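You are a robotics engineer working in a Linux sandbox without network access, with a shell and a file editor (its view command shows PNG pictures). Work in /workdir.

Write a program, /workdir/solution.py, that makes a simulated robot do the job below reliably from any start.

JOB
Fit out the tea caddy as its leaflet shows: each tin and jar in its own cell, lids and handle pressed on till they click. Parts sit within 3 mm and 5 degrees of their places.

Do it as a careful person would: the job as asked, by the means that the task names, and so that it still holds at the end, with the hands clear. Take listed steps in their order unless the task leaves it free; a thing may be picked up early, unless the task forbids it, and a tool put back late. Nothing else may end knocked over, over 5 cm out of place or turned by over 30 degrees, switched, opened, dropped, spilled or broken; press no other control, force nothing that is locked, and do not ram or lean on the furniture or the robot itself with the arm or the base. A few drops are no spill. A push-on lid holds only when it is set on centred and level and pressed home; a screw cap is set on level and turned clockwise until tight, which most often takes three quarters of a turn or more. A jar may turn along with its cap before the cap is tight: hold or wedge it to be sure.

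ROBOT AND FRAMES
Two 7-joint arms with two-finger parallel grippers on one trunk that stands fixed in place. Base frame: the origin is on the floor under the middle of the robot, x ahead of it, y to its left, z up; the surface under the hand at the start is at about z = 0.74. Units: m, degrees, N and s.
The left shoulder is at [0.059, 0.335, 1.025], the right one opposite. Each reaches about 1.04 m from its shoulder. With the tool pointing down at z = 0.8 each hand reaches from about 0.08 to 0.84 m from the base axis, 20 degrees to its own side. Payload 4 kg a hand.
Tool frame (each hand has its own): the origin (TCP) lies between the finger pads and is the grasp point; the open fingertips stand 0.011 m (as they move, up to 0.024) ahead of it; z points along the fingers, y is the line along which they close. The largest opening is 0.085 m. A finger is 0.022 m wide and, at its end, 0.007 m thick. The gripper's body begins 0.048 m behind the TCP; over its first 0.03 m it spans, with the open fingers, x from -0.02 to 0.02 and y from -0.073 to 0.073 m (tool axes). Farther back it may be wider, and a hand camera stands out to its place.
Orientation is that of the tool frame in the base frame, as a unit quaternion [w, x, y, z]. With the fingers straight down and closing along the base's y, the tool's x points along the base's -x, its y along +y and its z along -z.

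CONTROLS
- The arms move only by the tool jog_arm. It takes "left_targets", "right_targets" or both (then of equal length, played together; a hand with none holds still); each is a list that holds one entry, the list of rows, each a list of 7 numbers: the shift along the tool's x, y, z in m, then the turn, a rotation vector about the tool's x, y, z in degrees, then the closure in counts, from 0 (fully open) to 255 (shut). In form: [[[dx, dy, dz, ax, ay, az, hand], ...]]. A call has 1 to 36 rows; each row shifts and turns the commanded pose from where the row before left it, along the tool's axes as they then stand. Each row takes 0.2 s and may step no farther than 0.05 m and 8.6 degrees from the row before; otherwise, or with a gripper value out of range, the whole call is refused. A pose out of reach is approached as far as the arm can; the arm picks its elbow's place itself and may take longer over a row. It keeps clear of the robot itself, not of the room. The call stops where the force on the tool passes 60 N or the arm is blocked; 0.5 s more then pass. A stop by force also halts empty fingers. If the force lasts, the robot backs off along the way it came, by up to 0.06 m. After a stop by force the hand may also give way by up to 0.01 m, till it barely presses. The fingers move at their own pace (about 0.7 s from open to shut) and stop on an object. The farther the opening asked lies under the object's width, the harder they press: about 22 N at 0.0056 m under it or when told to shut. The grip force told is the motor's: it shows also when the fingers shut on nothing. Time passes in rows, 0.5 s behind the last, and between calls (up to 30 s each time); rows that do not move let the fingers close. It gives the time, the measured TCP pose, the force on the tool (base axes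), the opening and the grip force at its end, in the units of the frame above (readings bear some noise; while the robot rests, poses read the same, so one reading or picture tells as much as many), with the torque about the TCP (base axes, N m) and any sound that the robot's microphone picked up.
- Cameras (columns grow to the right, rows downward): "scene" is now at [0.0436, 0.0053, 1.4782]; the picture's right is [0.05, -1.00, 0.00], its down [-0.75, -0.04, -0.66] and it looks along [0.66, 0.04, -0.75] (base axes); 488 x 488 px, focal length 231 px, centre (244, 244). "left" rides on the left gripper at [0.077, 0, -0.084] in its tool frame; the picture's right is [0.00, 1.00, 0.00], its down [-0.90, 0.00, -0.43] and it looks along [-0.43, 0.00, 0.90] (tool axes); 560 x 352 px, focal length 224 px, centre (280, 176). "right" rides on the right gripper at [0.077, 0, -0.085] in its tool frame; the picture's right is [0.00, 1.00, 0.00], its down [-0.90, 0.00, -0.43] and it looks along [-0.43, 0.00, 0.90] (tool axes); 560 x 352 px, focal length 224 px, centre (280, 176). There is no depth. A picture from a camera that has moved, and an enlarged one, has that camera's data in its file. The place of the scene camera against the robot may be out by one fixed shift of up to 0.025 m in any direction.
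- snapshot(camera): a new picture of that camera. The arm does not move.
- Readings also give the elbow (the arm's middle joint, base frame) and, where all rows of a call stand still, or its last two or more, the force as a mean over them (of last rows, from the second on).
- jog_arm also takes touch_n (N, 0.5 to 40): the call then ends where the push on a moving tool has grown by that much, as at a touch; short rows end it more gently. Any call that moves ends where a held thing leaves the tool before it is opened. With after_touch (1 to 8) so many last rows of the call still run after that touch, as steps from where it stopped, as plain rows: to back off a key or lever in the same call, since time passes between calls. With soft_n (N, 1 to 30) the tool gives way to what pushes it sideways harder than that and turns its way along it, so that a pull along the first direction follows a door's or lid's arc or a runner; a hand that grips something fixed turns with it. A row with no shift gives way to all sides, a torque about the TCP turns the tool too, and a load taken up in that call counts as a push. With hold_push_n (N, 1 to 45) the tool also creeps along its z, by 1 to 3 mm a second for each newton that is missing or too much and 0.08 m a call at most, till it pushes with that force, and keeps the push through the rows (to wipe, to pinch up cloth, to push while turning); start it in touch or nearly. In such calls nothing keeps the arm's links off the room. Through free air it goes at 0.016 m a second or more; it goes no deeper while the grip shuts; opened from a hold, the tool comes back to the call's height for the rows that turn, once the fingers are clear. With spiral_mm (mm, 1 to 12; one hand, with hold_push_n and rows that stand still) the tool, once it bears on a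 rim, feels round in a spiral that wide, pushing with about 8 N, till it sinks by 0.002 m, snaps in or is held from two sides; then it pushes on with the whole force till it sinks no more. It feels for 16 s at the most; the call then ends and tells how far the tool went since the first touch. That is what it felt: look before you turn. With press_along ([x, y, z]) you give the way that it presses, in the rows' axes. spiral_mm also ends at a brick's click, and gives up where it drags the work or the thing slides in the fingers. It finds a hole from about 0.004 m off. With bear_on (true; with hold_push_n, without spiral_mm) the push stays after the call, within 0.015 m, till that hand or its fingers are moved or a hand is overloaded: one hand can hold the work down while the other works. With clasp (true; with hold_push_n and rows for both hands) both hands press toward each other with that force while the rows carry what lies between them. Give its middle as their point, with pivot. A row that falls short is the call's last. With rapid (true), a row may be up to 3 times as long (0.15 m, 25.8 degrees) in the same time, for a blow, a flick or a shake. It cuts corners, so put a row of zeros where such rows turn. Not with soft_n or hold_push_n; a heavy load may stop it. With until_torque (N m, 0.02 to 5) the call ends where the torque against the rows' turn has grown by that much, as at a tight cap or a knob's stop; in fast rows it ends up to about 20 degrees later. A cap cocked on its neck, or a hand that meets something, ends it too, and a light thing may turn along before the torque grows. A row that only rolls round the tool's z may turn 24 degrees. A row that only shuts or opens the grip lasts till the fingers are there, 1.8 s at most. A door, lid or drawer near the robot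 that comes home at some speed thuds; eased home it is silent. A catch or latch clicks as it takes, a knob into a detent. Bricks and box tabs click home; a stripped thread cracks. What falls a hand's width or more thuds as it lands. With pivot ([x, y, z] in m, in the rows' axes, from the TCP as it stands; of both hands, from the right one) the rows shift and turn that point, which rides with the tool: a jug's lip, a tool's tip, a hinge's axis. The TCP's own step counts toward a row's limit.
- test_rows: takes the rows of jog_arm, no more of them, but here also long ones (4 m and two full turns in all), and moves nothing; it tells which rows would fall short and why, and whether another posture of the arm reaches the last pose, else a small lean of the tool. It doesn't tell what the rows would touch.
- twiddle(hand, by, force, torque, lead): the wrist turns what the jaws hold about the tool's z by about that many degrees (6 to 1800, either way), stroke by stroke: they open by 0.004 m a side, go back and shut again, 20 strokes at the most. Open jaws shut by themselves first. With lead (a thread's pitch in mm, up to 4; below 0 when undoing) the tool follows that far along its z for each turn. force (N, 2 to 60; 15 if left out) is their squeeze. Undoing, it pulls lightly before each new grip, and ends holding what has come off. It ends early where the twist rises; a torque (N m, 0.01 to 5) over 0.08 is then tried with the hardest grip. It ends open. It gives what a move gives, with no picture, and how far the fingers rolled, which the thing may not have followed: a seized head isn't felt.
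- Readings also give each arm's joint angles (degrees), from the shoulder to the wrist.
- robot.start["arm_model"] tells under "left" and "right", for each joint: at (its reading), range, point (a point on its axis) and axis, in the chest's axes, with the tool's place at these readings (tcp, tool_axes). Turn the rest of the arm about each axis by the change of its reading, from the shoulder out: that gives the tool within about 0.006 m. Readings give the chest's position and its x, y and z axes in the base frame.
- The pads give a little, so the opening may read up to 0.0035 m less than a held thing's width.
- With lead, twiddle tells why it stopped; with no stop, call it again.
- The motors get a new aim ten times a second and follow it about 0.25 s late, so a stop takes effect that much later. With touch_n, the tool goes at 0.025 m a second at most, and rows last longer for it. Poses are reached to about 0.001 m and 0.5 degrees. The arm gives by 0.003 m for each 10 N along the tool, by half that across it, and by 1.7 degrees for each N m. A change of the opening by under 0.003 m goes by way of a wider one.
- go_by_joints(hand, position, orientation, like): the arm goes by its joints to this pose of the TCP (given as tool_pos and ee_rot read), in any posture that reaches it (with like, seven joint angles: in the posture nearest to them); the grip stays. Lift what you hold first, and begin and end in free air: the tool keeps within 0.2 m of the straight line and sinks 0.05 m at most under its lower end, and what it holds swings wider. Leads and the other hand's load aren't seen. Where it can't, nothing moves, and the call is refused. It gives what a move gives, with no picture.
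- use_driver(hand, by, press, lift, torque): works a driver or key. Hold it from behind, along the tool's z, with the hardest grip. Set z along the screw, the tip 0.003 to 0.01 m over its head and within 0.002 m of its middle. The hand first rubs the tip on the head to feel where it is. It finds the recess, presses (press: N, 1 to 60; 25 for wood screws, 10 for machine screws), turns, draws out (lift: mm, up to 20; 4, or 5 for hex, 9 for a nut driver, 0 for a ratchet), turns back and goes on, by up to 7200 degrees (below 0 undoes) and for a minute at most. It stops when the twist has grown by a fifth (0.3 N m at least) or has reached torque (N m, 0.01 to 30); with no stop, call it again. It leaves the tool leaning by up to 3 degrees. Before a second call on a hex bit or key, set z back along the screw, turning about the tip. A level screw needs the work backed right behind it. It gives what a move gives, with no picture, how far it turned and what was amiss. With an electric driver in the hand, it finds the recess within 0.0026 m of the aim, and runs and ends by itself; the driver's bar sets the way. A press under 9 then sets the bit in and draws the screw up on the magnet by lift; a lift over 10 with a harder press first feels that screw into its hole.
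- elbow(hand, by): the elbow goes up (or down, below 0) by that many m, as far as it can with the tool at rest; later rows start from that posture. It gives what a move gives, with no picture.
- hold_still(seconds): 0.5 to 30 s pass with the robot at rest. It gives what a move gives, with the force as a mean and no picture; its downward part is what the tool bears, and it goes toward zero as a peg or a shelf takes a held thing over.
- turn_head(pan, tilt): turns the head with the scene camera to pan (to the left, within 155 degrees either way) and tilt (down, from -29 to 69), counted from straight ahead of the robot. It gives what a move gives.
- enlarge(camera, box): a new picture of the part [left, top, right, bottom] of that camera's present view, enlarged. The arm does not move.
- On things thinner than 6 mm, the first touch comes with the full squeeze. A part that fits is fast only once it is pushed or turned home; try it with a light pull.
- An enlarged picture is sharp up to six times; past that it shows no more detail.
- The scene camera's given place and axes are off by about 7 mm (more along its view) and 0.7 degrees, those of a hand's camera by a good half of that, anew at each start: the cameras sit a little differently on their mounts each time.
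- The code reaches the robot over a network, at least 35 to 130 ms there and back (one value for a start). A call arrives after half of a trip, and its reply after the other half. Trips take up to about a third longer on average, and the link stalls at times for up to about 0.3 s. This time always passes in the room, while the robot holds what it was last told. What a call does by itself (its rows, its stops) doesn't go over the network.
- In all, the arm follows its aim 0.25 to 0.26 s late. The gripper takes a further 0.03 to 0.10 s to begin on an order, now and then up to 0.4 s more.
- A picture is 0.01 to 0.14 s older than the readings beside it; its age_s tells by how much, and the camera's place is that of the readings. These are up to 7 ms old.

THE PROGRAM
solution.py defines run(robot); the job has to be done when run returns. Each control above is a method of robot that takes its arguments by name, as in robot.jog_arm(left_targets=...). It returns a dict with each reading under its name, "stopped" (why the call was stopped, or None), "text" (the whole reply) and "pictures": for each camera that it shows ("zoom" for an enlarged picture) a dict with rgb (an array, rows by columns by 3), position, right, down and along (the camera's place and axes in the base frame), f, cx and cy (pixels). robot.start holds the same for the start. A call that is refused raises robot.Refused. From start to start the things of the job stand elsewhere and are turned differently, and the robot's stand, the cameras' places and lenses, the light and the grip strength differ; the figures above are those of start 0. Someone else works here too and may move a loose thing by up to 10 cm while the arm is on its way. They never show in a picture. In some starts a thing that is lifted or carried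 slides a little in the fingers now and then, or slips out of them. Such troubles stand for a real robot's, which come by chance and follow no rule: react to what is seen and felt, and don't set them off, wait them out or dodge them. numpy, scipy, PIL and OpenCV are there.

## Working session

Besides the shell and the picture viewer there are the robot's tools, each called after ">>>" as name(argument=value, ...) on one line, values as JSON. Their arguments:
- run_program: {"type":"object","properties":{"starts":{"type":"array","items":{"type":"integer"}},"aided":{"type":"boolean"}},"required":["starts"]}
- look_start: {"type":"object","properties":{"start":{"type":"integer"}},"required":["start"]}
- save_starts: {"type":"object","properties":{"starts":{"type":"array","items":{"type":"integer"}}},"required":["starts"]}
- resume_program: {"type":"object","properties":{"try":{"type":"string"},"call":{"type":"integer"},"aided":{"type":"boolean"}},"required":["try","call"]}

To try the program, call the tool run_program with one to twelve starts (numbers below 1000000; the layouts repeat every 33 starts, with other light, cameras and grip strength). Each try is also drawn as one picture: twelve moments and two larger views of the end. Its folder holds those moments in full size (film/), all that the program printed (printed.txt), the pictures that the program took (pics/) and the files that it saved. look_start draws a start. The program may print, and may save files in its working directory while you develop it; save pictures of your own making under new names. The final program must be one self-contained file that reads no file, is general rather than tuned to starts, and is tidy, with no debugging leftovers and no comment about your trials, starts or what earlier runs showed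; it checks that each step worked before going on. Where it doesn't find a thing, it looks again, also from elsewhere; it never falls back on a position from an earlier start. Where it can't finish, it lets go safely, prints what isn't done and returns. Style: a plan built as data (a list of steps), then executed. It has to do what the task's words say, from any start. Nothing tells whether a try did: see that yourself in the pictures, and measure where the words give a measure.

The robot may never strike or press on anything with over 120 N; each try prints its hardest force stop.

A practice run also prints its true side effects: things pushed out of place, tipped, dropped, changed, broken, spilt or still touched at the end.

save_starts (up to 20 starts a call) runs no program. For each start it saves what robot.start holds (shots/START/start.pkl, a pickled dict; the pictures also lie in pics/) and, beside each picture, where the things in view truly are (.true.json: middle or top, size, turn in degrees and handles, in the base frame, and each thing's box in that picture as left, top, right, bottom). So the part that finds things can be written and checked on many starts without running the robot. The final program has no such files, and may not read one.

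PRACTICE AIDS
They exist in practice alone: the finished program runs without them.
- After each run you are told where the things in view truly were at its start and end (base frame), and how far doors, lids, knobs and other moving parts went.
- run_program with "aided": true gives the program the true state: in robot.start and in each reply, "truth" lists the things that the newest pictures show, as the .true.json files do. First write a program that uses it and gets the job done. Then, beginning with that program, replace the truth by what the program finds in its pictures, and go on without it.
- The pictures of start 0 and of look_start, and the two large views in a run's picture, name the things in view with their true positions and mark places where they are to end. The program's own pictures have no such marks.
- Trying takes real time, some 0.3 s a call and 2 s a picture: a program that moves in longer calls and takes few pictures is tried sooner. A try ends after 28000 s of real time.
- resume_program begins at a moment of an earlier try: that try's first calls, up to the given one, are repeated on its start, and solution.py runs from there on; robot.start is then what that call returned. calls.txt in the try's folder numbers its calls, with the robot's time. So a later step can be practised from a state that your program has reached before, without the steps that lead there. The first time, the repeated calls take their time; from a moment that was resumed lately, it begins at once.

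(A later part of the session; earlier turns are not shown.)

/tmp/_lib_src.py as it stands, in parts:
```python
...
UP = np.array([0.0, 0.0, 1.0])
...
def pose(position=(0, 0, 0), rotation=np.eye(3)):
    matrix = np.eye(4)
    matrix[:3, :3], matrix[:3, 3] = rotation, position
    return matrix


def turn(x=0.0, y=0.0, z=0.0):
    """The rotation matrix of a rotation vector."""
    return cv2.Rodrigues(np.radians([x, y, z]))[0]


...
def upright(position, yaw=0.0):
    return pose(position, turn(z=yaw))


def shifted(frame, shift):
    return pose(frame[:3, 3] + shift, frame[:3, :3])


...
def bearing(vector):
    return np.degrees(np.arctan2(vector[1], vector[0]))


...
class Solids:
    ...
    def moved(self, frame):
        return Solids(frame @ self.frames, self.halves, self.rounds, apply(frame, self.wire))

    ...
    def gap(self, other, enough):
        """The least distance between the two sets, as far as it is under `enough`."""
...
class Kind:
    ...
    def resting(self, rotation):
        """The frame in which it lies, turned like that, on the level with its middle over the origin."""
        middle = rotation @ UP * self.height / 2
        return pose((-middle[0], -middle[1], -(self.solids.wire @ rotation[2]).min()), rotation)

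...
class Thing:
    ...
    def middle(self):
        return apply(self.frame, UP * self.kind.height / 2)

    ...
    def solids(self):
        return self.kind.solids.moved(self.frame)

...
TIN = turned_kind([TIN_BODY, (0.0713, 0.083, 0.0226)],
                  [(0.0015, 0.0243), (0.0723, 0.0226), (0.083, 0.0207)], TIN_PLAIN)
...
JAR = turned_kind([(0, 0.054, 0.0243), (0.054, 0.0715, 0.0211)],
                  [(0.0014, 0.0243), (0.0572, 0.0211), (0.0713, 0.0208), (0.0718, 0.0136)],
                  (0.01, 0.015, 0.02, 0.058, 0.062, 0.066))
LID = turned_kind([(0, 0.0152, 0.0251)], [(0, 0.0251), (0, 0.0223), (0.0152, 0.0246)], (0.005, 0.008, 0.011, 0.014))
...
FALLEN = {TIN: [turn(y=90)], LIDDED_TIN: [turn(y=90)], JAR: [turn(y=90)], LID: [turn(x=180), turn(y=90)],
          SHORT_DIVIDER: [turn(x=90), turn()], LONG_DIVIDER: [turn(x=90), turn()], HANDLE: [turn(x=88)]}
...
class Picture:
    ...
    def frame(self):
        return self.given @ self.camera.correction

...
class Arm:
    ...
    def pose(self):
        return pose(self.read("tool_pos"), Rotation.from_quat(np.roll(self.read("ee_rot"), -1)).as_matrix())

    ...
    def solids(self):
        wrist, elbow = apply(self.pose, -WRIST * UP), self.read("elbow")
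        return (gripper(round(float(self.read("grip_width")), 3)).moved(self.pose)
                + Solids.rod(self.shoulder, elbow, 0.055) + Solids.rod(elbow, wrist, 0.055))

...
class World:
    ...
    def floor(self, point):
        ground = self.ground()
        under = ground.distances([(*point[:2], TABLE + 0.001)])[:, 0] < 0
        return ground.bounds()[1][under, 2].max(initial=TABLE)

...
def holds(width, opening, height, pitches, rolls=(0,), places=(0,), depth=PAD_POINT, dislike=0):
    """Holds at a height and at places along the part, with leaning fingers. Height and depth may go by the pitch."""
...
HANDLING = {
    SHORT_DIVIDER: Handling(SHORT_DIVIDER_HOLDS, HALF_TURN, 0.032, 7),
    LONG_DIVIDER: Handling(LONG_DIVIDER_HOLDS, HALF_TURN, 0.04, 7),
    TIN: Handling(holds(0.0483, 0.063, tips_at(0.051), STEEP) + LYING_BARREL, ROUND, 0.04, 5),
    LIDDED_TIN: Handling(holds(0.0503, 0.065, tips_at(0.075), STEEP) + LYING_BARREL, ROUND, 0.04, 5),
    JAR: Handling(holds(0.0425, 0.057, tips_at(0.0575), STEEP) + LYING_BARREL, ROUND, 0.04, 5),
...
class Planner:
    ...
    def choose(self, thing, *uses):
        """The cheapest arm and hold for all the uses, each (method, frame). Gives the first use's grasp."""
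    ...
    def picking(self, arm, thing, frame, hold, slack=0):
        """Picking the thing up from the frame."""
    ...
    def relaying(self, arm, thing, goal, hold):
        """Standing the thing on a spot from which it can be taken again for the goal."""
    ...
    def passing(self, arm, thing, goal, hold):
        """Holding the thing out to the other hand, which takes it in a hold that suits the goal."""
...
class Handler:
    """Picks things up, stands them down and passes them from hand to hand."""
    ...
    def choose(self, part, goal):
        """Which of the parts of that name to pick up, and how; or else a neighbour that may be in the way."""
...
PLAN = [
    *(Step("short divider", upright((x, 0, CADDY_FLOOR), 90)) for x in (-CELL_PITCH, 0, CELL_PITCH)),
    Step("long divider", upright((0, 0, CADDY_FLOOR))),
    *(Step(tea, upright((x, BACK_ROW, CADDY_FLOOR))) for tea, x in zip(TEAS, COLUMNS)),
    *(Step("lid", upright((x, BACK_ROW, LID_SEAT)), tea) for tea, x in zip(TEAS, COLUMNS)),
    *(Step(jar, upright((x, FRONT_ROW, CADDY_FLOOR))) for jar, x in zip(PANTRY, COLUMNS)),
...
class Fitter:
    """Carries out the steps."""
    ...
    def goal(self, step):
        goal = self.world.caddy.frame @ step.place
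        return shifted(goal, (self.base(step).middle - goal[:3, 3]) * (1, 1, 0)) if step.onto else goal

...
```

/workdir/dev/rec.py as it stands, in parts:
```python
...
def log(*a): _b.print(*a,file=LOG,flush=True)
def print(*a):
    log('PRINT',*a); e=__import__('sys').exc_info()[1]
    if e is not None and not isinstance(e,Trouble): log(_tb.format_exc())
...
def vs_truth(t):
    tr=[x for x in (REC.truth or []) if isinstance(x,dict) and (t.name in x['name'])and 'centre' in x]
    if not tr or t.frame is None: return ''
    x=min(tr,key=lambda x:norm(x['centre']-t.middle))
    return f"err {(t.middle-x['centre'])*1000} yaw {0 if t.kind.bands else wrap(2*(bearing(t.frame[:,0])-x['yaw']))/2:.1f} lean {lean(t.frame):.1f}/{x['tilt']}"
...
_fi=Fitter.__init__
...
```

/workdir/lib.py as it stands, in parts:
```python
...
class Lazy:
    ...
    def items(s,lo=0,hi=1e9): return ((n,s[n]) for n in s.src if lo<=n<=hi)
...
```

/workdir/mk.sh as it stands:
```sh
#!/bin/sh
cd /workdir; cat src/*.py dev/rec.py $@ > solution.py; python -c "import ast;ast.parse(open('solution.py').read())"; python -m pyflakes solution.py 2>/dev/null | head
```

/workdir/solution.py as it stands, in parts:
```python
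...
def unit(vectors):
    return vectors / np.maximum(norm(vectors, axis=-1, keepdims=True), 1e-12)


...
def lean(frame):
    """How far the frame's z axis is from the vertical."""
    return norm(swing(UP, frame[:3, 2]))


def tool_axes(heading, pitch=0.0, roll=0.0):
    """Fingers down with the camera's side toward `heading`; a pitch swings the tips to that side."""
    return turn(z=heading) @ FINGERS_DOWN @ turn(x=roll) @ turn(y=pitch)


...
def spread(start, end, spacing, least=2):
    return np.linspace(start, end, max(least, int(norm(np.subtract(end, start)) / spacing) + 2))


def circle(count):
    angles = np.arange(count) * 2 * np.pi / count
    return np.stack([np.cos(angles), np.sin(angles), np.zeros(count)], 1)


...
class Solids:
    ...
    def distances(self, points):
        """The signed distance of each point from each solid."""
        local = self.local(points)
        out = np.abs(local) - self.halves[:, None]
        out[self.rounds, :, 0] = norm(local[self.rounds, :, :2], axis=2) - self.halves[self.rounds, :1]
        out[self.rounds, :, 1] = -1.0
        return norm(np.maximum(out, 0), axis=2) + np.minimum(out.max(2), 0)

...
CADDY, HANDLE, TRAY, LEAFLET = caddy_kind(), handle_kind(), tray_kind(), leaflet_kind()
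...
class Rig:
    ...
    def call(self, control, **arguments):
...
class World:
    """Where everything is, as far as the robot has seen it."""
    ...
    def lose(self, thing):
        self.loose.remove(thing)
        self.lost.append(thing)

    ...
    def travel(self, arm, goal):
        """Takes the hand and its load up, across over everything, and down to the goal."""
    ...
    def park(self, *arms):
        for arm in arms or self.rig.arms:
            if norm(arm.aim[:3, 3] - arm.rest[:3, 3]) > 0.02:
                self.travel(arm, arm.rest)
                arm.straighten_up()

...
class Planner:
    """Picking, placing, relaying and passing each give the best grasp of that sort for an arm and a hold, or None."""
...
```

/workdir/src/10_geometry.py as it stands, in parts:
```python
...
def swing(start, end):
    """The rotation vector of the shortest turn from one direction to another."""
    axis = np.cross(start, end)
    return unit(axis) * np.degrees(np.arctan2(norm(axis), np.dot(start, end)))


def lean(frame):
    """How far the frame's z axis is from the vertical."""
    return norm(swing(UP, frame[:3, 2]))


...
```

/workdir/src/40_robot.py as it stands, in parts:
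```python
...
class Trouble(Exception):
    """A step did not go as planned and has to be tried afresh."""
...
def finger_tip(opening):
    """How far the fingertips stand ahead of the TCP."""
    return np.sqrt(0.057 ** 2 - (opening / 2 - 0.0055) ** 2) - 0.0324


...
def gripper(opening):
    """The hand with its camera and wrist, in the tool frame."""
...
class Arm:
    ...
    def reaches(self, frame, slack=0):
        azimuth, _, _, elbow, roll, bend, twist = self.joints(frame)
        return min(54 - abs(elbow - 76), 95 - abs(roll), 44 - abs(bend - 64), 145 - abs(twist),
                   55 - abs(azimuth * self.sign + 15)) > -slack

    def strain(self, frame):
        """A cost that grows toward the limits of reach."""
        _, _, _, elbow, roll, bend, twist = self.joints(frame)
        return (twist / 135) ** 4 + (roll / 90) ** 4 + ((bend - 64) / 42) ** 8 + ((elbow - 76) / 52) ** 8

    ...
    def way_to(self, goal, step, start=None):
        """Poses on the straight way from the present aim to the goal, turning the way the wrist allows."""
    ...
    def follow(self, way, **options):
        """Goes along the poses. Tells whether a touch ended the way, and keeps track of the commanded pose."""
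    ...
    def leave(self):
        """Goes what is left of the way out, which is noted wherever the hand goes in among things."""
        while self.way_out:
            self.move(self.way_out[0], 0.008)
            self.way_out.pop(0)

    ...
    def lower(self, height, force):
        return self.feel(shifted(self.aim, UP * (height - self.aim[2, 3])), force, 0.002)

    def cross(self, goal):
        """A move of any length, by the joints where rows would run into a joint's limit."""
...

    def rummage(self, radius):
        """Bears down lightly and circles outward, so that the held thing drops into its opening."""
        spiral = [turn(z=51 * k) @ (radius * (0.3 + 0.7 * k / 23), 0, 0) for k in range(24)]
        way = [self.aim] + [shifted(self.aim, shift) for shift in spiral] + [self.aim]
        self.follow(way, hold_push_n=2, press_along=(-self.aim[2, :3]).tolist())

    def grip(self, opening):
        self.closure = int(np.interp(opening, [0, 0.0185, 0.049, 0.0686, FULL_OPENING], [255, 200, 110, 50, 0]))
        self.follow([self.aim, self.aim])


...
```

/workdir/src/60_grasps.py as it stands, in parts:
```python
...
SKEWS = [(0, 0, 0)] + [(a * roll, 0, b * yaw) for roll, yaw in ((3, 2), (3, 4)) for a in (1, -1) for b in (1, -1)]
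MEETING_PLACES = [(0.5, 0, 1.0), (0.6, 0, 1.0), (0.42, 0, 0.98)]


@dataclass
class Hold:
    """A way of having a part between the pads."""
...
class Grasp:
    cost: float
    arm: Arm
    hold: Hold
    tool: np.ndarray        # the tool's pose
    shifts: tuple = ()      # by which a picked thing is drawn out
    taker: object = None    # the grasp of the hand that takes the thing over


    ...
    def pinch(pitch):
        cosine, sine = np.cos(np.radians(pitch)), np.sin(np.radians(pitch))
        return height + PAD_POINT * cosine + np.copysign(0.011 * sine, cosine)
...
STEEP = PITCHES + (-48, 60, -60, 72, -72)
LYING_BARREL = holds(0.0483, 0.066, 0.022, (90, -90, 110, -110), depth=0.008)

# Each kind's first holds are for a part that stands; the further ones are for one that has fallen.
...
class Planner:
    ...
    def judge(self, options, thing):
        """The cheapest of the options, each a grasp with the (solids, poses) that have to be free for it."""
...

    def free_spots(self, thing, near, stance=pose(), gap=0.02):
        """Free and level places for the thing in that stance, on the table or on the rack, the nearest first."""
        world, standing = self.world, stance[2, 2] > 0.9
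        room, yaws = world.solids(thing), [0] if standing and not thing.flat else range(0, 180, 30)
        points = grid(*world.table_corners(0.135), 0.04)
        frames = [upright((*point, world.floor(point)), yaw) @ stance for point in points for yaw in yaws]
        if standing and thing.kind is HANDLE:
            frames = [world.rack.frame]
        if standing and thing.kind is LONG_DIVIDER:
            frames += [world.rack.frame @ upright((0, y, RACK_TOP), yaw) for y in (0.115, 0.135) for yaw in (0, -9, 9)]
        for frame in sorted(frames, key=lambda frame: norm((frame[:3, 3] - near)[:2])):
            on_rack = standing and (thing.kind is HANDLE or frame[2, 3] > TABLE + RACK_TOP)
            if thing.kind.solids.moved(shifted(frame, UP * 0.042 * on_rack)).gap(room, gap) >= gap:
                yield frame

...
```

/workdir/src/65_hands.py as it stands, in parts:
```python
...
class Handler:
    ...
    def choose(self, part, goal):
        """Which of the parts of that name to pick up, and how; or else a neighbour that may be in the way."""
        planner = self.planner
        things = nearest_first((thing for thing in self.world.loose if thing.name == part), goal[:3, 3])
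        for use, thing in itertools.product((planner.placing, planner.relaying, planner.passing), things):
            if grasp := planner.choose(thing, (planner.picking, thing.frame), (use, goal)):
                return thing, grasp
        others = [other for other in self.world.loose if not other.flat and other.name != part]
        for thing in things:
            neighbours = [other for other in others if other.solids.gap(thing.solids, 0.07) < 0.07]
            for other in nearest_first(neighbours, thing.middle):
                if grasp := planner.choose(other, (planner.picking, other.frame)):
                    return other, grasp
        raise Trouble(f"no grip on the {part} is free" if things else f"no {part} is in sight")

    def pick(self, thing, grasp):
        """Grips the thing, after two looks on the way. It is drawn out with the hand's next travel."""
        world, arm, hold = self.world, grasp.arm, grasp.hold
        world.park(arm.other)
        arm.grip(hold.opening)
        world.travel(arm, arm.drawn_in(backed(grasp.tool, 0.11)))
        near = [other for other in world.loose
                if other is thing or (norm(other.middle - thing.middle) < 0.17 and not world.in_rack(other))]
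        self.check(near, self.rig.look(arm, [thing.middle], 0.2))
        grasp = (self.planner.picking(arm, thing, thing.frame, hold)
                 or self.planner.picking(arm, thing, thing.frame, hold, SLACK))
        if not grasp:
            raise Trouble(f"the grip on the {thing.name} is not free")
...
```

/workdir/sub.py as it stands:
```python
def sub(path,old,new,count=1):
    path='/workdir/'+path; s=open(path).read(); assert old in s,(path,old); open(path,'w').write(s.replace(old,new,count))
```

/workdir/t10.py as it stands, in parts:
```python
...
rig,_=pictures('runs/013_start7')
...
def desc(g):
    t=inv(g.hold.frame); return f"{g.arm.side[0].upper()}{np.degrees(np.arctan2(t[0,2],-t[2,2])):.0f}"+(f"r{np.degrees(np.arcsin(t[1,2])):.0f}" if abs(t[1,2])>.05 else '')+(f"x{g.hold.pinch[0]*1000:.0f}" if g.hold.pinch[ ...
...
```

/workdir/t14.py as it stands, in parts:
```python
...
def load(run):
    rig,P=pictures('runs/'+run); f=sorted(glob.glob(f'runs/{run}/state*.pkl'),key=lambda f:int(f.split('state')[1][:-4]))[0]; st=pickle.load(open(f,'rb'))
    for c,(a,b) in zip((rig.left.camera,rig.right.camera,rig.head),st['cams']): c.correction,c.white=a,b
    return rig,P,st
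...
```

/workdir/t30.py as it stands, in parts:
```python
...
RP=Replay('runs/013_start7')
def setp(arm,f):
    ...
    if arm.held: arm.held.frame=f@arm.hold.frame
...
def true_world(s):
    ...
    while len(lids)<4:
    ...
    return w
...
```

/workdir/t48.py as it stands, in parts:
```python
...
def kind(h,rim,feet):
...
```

```bash
cd /workdir && cat > t63.py <<'E'
from t30 import *
def setup():
    f=Fitter(RP); w=true_world(17); w.rig=f.rig; f.world=w; f.handler=Handler(w); w.first_scene=[1]
    for a in f.rig.arms: setp(a,a.rest)
    for step in PLAN[:6]:
        t=next(t for t in w.loose if t.name==step.part); w.loose.remove(t); t.frame=f.goal(step); w.seated.append(t); f.done[step]=t
    t=next(t for t in w.loose if t.name=='mint tea')
    t.frame=pose((.799,-.156,.769),turn(z=147)@turn(y=83.5))@pose(-UP*TIN.height/2)
    next(x for x in w.loose if x.name=='sugar').frame=upright((.648,-.251,.745))
    w.loose=[x for x in w.loose if x.kind is not LID][:]+[Thing('lid',LID,upright((x,y,.74))) for x,y in ((.452,-.27),(.681,-.436),(.599,-.414),(.885,-.255))]
    return f,w,t
if __name__=='__main__':
    f,w,t=setup(); pl=f.handler.planner; goal=f.goal(PLAN[6]); print(w.caddy.middle,w.leaflet.frame[:3,3],t.solids.gap(w.leaflet.solids,.05),t.solids.gap(w.solids(t),.05))
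    arm=f.rig.right
    for z in (.008,.014,.022,.035,.05,.065):
        row=[]
        for p in (60,72,90,110,125,-60,-72,-90,-110,-125):
            h=holds(0.0483,0.06,z,(p,),depth=.008)[0]; g=pl.picking(arm,t,t.frame,h)
            row.append(f"{p}:"+(f"{g.cost:.0f}"+('P' if pl.passing(arm,t,goal,h) else '')+('R' if pl.relaying(arm,t,goal,h) else '') if g else '-'))
        print(z,*row)
    for h in HANDLING[TIN].holds:
        g=pl.picking(arm,t,t.frame,h)
        if g: print('own',h.pinch,desc(g),g.cost)
E
time python t63.py
```

```text
[0.58   0.095  0.7609] [0.913 0.094 0.74 ] 0.003443090756693079 5.727606424995105e-05
0.008 60:- 72:12P 90:- 110:- 125:- -60:- -72:11P -90:- -110:- -125:-
0.014 60:- 72:- 90:- 110:- 125:- -60:- -72:- -90:- -110:- -125:-
0.022 60:- 72:- 90:- 110:- 125:- -60:- -72:- -90:26P -110:- -125:-
0.035 60:- 72:- 90:- 110:- 125:- -60:- -72:29P -90:26P -110:- -125:-
0.05 60:- 72:- 90:- 110:- 125:- -60:- -72:- -90:- -110:- -125:-
0.065 60:- 72:- 90:- 110:- 125:- -60:- -72:- -90:- -110:- -125:-
own [0.    0.    0.022] R-90/26 25.788065464491194
real	0m3.911s
user	0m3.866s
sys	0m0.170s
```

```bash
cd /workdir && nproc && cat > t64.py <<'E'
# fallen tins and jars that have rolled till something stops them: how many have no free grip?  t64.py seed count
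from t30 import *
def case(i):
    rng=np.random.default_rng(i); f=Fitter(RP); w=true_world(i%33); w.rig=f.rig; f.world=w; f.handler=Handler(w); w.first_scene=[1]
    for a in f.rig.arms: setp(a,a.rest)
    k=int(rng.choice([4,5,6,7,12,13,14,15]))
    for step in PLAN[:k]:
        t=next(t for t in w.loose if t.name==step.part); w.loose.remove(t); t.frame=f.goal(step); w.seated.append(t); f.done[step]=t
    t=next(t for t in w.loose if t.name==PLAN[k].part); home=t.middle; goal=f.goal(PLAN[k]); room=w.solids(t)
    for _ in range(200):
        xy=(home+(goal[:3,3]-home)*rng.uniform(0,1)**2)[:2]+rng.normal(0,.04,2); yaw=rng.uniform(0,360)
        t.frame=upright((*xy,w.floor(xy)),yaw)@t.kind.resting(FALLEN[t.kind][0])
        if t.solids.gap(room,.01)>.001: break
    d=turn(z=yaw+90)[:,0]*.002
    for _ in range(int(rng.uniform(20,120))):
        g=shifted(t.frame,d)
        if t.kind.solids.moved(g).gap(room,.002)<.0005 or g[1,3]<w.leaflet.frame[1,3]-.57: break
        t.frame=g
    return f,w,t,goal
def solved(f,t,goal):
    for _ in range(3):
        try: x,g=f.handler.choose(t.name,goal)
        except Trouble: return None
        if x is t: return g
        f.world.loose.remove(x)
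BASE={k:list(HANDLING[k].holds) for k in (TIN,JAR)}
MORE={'a':holds(0.0483,0.066,0.008,(72,-72,90,-90,110,-110),depth=.008,dislike=3),
      'b':holds(0.0483,0.06,0.035,(60,-60,72,-72,90,-90,110,-110),depth=.005,dislike=3),
      'c':holds(0.0483,0.06,0.004,(50,-50,60,-60,72,-72,90,-90,110,-110,130,-130),depth=.005,dislike=3),
      'd':holds(0.0483,0.058,0.022,(40,-40,55,-55,72,-72,90,-90,110,-110,130,-130),depth=.003,dislike=3)}
if __name__=='__main__':
  for i in range(int(sys.argv[1]),int(sys.argv[1])+int(sys.argv[2])):
    for k in BASE: HANDLING[k].holds=BASE[k]
    f,w,t,goal=case(i)
    if solved(f,t,goal): print(i,'ok',flush=True); continue
    near=min([w.caddy,w.leaflet,w.rack,*w.trays],key=lambda o:o.solids.gap(t.solids,.2)); out=''
    for n,m in MORE.items():
        for k in BASE: HANDLING[k].holds=BASE[k]+m
        f,w,t,goal=case(i); out+=n if solved(f,t,goal) else '-'
    print(i,'NO',t.name,t.middle[:2].round(2),'yaw',round(bearing(t.frame[:,2])),near.name,round(near.solids.gap(t.solids,.2)*1000),out,flush=True)
E
for s in 0 50 100 150; do (OMP_NUM_THREADS=1 OPENBLAS_NUM_THREADS=1 timeout 500 python t64.py $s 50 > /tmp/t64_$s.txt 2>&1 &) ; done; sleep 240; cat /tmp/t64_*.txt | grep -c ok; cat /tmp/t64_*.txt | grep -v ' ok'
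```

```text
2
183
9 NO lemon tea [0.53 0.  ] yaw 2 caddy 1 ----
27 NO black tea [ 0.86 -0.11] yaw -25 l 2 ----
38 NO green tea [0.75 0.19] yaw -95 l 2 ----
39 NO honey [0.75 0.09] yaw -80 l 1 ----
40 NO coffee [ 0.95 -0.4 ] yaw -81 t 158 ----
100 NO sugar [ 0.5  -0.03] yaw -9 caddy 2 ----
115 NO cocoa [0.59 0.04] yaw 0 caddy 1 ----
137 NO lemon tea [ 0.94 -0.26] yaw -76 l 102 ----
147 NO black tea [ 0.64 -0.18] yaw 132 t 63 -b-d
148 NO black tea [0.47 0.04] yaw -2 caddy 1 ----
149 NO mint tea [ 0.86 -0.16] yaw -30 l 2 ----
165 NO coffee [0.48 0.02] yaw -1 caddy 1 ----
184 NO mint tea [ 0.79 -0.23] yaw 84 t 1 abcd
51 NO lemon tea [ 0.89 -0.32] yaw -77 t 92 -bcd
53 NO sugar [0.59 0.01] yaw 38 caddy 1 --cd
54 NO mint tea [0.65 0.03] yaw 52 caddy 2 a-c-
94 NO black tea [ 0.89 -0.2 ] yaw 110 l 36 -bcd
```

```bash
cd /workdir && cp -r src old/src_032 && cp solution.py old/solution_032.py && python - <<'E'
from sub import sub
sub('src/60_grasps.py','''LYING_BARREL = holds(0.0483, 0.066, 0.022, (90, -90, 110, -110), depth=0.008)
''','''ACROSS = [side * pitch for pitch in (55, 72, 90, 110, 130) for side in (1, -1)]
LYING_BARREL = (holds(0.0483, 0.066, 0.022, (90, -90, 110, -110), depth=0.008)
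                + holds(0.0483, 0.06, 0.008, ACROSS, dislike=10) + holds(0.0483, 0.06, 0.035, ACROSS, dislike=10))
FINGERTIPS = Hold(0, pose(), np.zeros(3), 0, 0, 0)
''')
sub('src/60_grasps.py','''MEETING_PLACES = [(0.5, 0, 1.0), (0.6, 0, 1.0), (0.42, 0, 0.98)]
''','''MEETING_PLACES = [(0.5, 0, 1.0), (0.6, 0, 1.0), (0.42, 0, 0.98)]
DRAG = 0.024            # how far a thing that can't be gripped is drawn aside at a time
''')
sub('src/60_grasps.py','''    shifts: tuple = ()      # by which a picked thing is drawn out
''','''    shifts: tuple = ()      # by which the thing is drawn out
''')
sub('src/60_grasps.py','''    def free_spots(self''','''    def dragging(self, thing):
        """Sliding or rolling a fallen thing toward the open, with the shut fingertips on top of it."""
        room, tall, options = self.world.solids(thing), self.world.solids(thing, *self.world.trays), []
        least, axis = thing.solids.gap(room, 0) - 0.001, thing.frame[:3, 2]
        above = spread(thing.middle, thing.middle + UP * 0.06, 0.001)
        top = above[np.argmax(thing.solids.distances(above).min(0) > 0)]
        across = unit(np.cross(UP, axis)) * (not thing.flat and abs(axis[2]) < 0.5)
        for shift in circle(16) * DRAG:
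            stops = [thing.solids.moved(pose(shift * share)) for share in (0.3, 0.6, 1)]
            if min(stop.gap(room, 0) for stop in stops) < least:
                continue
            rolled = across * (shift @ across)      # over which the fingertips go twice as far as the thing
            worth = 2000 * stops[-1].gap(tall, 0.15) + 500 * norm(rolled)
            for arm, yaw, pitch in itertools.product(self.arms, range(0, 360, 45), (0, 20, -20, 40, -40)):
                axes = tool_axes(bearing(shift) + yaw, pitch)
                tip = axes @ (-0.011 * np.sign(pitch), 0, finger_tip(0))
                tool = pose(top - rolled / 2 - tip, axes)
                way = [shifted(tool, (shift + rolled) * share + UP * up) for share in (0, 0.5, 1) for up in (0, 0.03)]
                if arm.reaches(way[1]) and arm.reaches(way[-2]):
                    cost = arm.strain(tool) + (pitch / 20) ** 2 + (yaw % 180 > 0) - worth
                    options.append((Grasp(cost, arm, FINGERTIPS, tool, (shift, rolled)), [(gripper(0), way)]))
        return self.judge(options, thing)

    def free_spots(self''')
sub('src/65_hands.py','''        raise Trouble(f"no grip on the {part} is free" if things else f"no {part} is in sight")
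''','''        for thing in things:
            if lean(thing.frame) > 30 and thing.kind is not HANDLE and (grasp := planner.dragging(thing)):
                self.drag(thing, grasp)
                raise Trouble(f"the {part} had to be drawn into the open")
        raise Trouble(f"no grip on the {part} is free" if things else f"no {part} is in sight")

    def drag(self, thing, grasp):
        """Bears lightly on the thing and draws it aside, where it will have to be looked for."""
        arm, (shift, rolled) = grasp.arm, grasp.shifts
        self.world.park(arm.other)
        arm.grip(0)
        self.world.travel(arm, shifted(grasp.tool, UP * 0.02))
        self.world.lose(thing)
        arm.way_out = [shifted(grasp.tool, UP * 0.03)]
        if arm.lower(grasp.tool[2, 3] - 0.015, 2):
            arm.bear_along(arm.way_to(shifted(arm.aim, shift + rolled), 0.002), 4)
            arm.way_out, thing.frame = [shifted(arm.aim, UP * 0.03)], shifted(thing.frame, shift)
        arm.leave()
''')
sub('src/40_robot.py','''    def rummage(self, radius):
        """Bears down lightly and circles outward, so that the held thing drops into its opening."""
        spiral = [turn(z=51 * k) @ (radius * (0.3 + 0.7 * k / 23), 0, 0) for k in range(24)]
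        way = [self.aim] + [shifted(self.aim, shift) for shift in spiral] + [self.aim]
        self.follow(way, hold_push_n=2, press_along=(-self.aim[2, :3]).tolist())
''','''    def bear_along(self, way, force):
        self.follow(way, hold_push_n=force, press_along=(-self.aim[2, :3]).tolist())

    def rummage(self, radius):
        """Bears down lightly and circles outward, so that the held thing drops into its opening."""
        spiral = [turn(z=51 * k) @ (radius * (0.3 + 0.7 * k / 23), 0, 0) for k in range(24)]
        self.bear_along([self.aim] + [shifted(self.aim, shift) for shift in spiral] + [self.aim], 2)
''')
E
cat > t65.py <<'E'
from t64 import *
import t63
def check(f,w,t,goal):
    out=[]
    def drag(self,thing,g):
        s,r=g.shifts; low=gripper(0).moved(g.tool).wire; low=low[low[:,2]<low[:,2].min()+.0005].mean(0)
        out.append(f"drag {g.arm.side[0]} dir {bearing(s):.0f} rolled {norm(r)*1000:.0f} lean {180-lean(g.tool):.0f} tip {((low-thing.middle)*1000).round()}"); thing.frame=shifted(thing.frame,s)
    Handler.drag=drag
    for _ in range(7):
        try: x,g=f.handler.choose(t.name,goal)
        except Trouble as e:
            if 'drawn' in str(e): continue
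            return out+['NO']
        if x is t: return out+['grip '+desc(g)+f' z{g.hold.pinch[2]}']
        w.loose.remove(x)
    return out+['NO (many)']
f,w,t=t63.setup(); print(check(f,w,t,f.goal(PLAN[6])))
for i in map(int,sys.argv[1:]):
    t0=time.time(); c=case(i); print(i,c[2].name,check(*c),round(time.time()-t0),flush=True)
E
export OMP_NUM_THREADS=1 OPENBLAS_NUM_THREADS=1; python t65.py 9 27 38 39 40 100 115 137 147 > /tmp/a.txt 2>&1 & python t65.py 148 149 165 184 51 53 54 94; wait; cat /tmp/a.txt
```

```text
['grip R-72/30 z0.008']
148 black tea ['drag r dir -90 rolled 24 lean 180 tip [ 0. 12. 25.]', 'grip R60/10 z0.06352627944162882'] 3
149 mint tea ['drag r dir -90 rolled 21 lean 40 tip [ 5.  9. 25.]', 'grip R110/31 z0.035'] 2
165 coffee ['drag r dir -90 rolled 24 lean 180 tip [ 0. 12. 25.]', 'grip R60/8 z0.07002627944162883'] 2
184 mint tea ['grip R-130/25 z0.035'] 1
51 lemon tea ['grip R90/45 z0.035'] 1
53 sugar ['grip R90/47 z0.008'] 2
54 mint tea ['grip R90/22 z0.008'] 2
94 black tea ['grip R-90/46 z0.035'] 2
['grip R-72/30 z0.008']
9 lemon tea ['drag l dir -67 rolled 22 lean 180 tip [-0. 11. 25.]', 'grip L72/12 z0.06331572364549637'] 2
27 black tea ['drag r dir -90 rolled 22 lean 40 tip [ 5. 10. 25.]', 'grip R110/31 z0.035'] 3
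38 green tea ['drag l dir 180 rolled 24 lean 20 tip [12. -1. 25.]', 'grip R-48/6 z0.06318937671840448'] 3
39 honey ['drag l dir 180 rolled 24 lean 20 tip [12.  2. 25.]', 'grip R48/17 z0.06968937671840449'] 2
40 coffee ['drag r dir 135 rolled 14 lean 40 tip [ 7.  1. 25.]', 'grip R90/46 z0.008'] 2
100 sugar ['drag r dir -113 rolled 23 lean 180 tip [ 2. 12. 25.]', 'grip R72/21 z0.06981572364549637'] 9
115 cocoa ['drag r dir -90 rolled 24 lean 180 tip [-0. 12. 25.]', 'grip R72/31 z0.035'] 5
137 lemon tea ['drag r dir 180 rolled 23 lean 40 tip [11.  3. 25.]', 'grip R90/46 z0.035'] 2
147 black tea ['grip R-90/22 z0.035'] 3
```

>>> save_starts(starts=[149])

```text
shots/149: start.pkl, pics/000_scene.true.json, pics/000_right.true.json, pics/000_left.true.json
```

```bash
cd /workdir && python - <<'E'
from sub import sub
sub('src/10_geometry.py','''    return norm(swing(UP, frame[:3, 2]))
''','''    return np.degrees(np.arccos(np.clip(frame[2, 2], -1, 1)))
''')
E
grep -n "lean(" src/*.py; cat st.sh
```

```text
src/10_geometry.py:54:def lean(frame):
src/50_world.py:100:        elif (thing is self.rack or self.in_rack(thing)) and lean(frame) < 0.5:
src/65_hands.py:44:            if lean(thing.frame) > 30 and thing.kind is not HANDLE and (grasp := planner.dragging(thing)):
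src/65_hands.py:122:        closely = closely or thing.flat or lean(arm.hold.frame) < 140
#!/bin/sh
# st.sh runprefix : short status of runs
for d in runs/$1*; do echo "## $d: $(grep -c '== STEP' $d/log.txt) steps, $(grep '== END' $d/log.txt)"; awk '/== STEP/{s=$3} /PRINT|Traceback|Error/{print "  [" s "] " substr($0,1,150)}' $d/log.txt | uniq -c | head -${2:-12}; done
```

```bash
cd /workdir && python - <<'E'
import pickle,base64
s=pickle.load(open('shots/149/start.pkl','rb')); s.pop('truth',None)
for v in s['pictures'].values(): v['shape']=v.pop('rgb').shape
open('dev/_s149.py','w').write(f"START={base64.b64encode(pickle.dumps(s)).decode()!r}\n")
E
cat > dev/x3.py <<'E'
# ---- development: take up start 149 with six steps done and the mint tea fallen
_F=[None]
def fi3(self,robot):
    start=pickle.loads(__import__('base64').b64decode(START))
    for v in start['pictures'].values(): v['rgb']=np.zeros(v['shape'],np.uint8)
    robot.start=start; _fi(self,robot); self.rig.call('hold_still',seconds=0.5)
    for a in self.rig.arms: a.aim=a.pose
    _F[0]=self
Fitter.__init__=fi3
_search=World.search
def search3(self,scene=None):
    f=_F[0]
    if not f.done:
        for step in PLAN[:6]:
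            pool=self.loose if 'divider' in step.part else self.lost
            t=next(t for t in pool if t.name==step.part); pool.remove(t); t.frame=f.goal(step); self.seated.append(t); f.done[step]=t
        next(t for t in self.lost if t.name=='mint tea').frame=upright((.82,-.17,.8))
        self.first_scene=[None]*6
        _search(self,scene); raise Trouble('surveyed')
    _search(self,scene)
World.search=search3
del PLAN[7:]
_drag=Handler.drag
def drag3(self,thing,g):
    log('   >> DRAG',g.arm.side,thing.middle*1000,vs_truth(thing),np.array(g.shifts)*1000,'lean',180-lean(g.tool)); _drag(self,thing,g)
Handler.drag=drag3
E
cat > dev/x4.py <<'E'
# no grip at all for the first few choices
_choose=Planner.choose; _n=[0]
def choose4(self,thing,*uses):
    if thing.name=='mint tea' and _n[0]<DRAGS: return None
    return _choose(self,thing,*uses)
Planner.choose=choose4
_d4=Handler.drag
def drag4(self,*a): _n[0]+=1; _d4(self,*a)
Handler.drag=drag4
DRAGS=2
E
./mk.sh dev/_s149.py dev/x3.py dev/x4.py; wc -l solution.py
```

```text
2315 solution.py
```

>>> resume_program(try="032_start149", call=463, aided=true)

```text
start 149: the program ran to its end; ended at 887 s after 184 calls; force stops 0; side effects: none; picture: runs/034_start149/film.png
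truly, at the start (base frame, m): tea caddy middle [0.58, 0.095, 0.761], turned -90.0 degrees; short divider middle [0.605, 0.47, 0.766], turned 0.0 degrees; short divider middle [0.605, 0.41, 0.766], turned 0.0 degrees; short divider middle [0.605, 0.35, 0.766], turned 0.0 degrees; long divider middle [0.699, 0.41, 0.766], turned -90.0 degrees; black tea tin middle [0.72, -0.256, 0.787], turned -90.0 degrees; green tea tin middle [0.569, -0.25, 0.787], turned -71.0 degrees; mint tea tin middle [0.842, -0.179, 0.782], turned 32.0 degrees; lemon tea tin middle [0.707, 0.176, 0.782], turned -77.0 degrees; coffee jar middle [0.463, -0.354, 0.776], turned 150.0 degrees; cocoa jar middle [0.551, -0.155, 0.781], turned 10.0 degrees; sugar jar middle [0.674, -0.16, 0.781], turned 79.0 degrees; honey jar middle [0.441, -0.098, 0.776], turned -160.0 degrees; tin lid middle [0.452, -0.27, 0.748], turned 72.0 degrees; tin lid middle [0.681, -0.436, 0.748], turned 98.0 degrees; tin lid middle [0.599, -0.414, 0.748], turned -80.0 degrees
truly, at the end (base frame, m): tea caddy middle [0.58, 0.095, 0.761], turned -90.0 degrees; short divider middle [0.58, 0.096, 0.77], turned 0.0 degrees; short divider middle [0.58, 0.036, 0.77], turned 0.0 degrees; short divider middle [0.58, 0.155, 0.77], turned 0.0 degrees; long divider middle [0.58, 0.095, 0.77], turned -90.0 degrees; black tea tin middle [0.608, 0.183, 0.792], turned -59.0 degrees; green tea tin middle [0.609, 0.125, 0.792], turned -71.0 degrees; mint tea tin middle [0.61, 0.066, 0.792], turned -123.0 degrees; lemon tea tin middle [0.707, 0.176, 0.782], turned -77.0 degrees; coffee jar middle [0.463, -0.354, 0.776], turned 150.0 degrees; cocoa jar middle [0.551, -0.155, 0.781], turned 10.0 degrees; sugar jar middle [0.648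, -0.251, 0.781], turned 79.0 degrees; honey jar middle [0.441, -0.098, 0.776], turned -160.0 degrees; tin lid middle [0.452, -0.27, 0.748], turned 72.0 degrees; tin lid middle [0.681, -0.436, 0.748], turned 98.0 degrees; tin lid middle [0.599, -0.414, 0.748], turned -80.0 degrees
```

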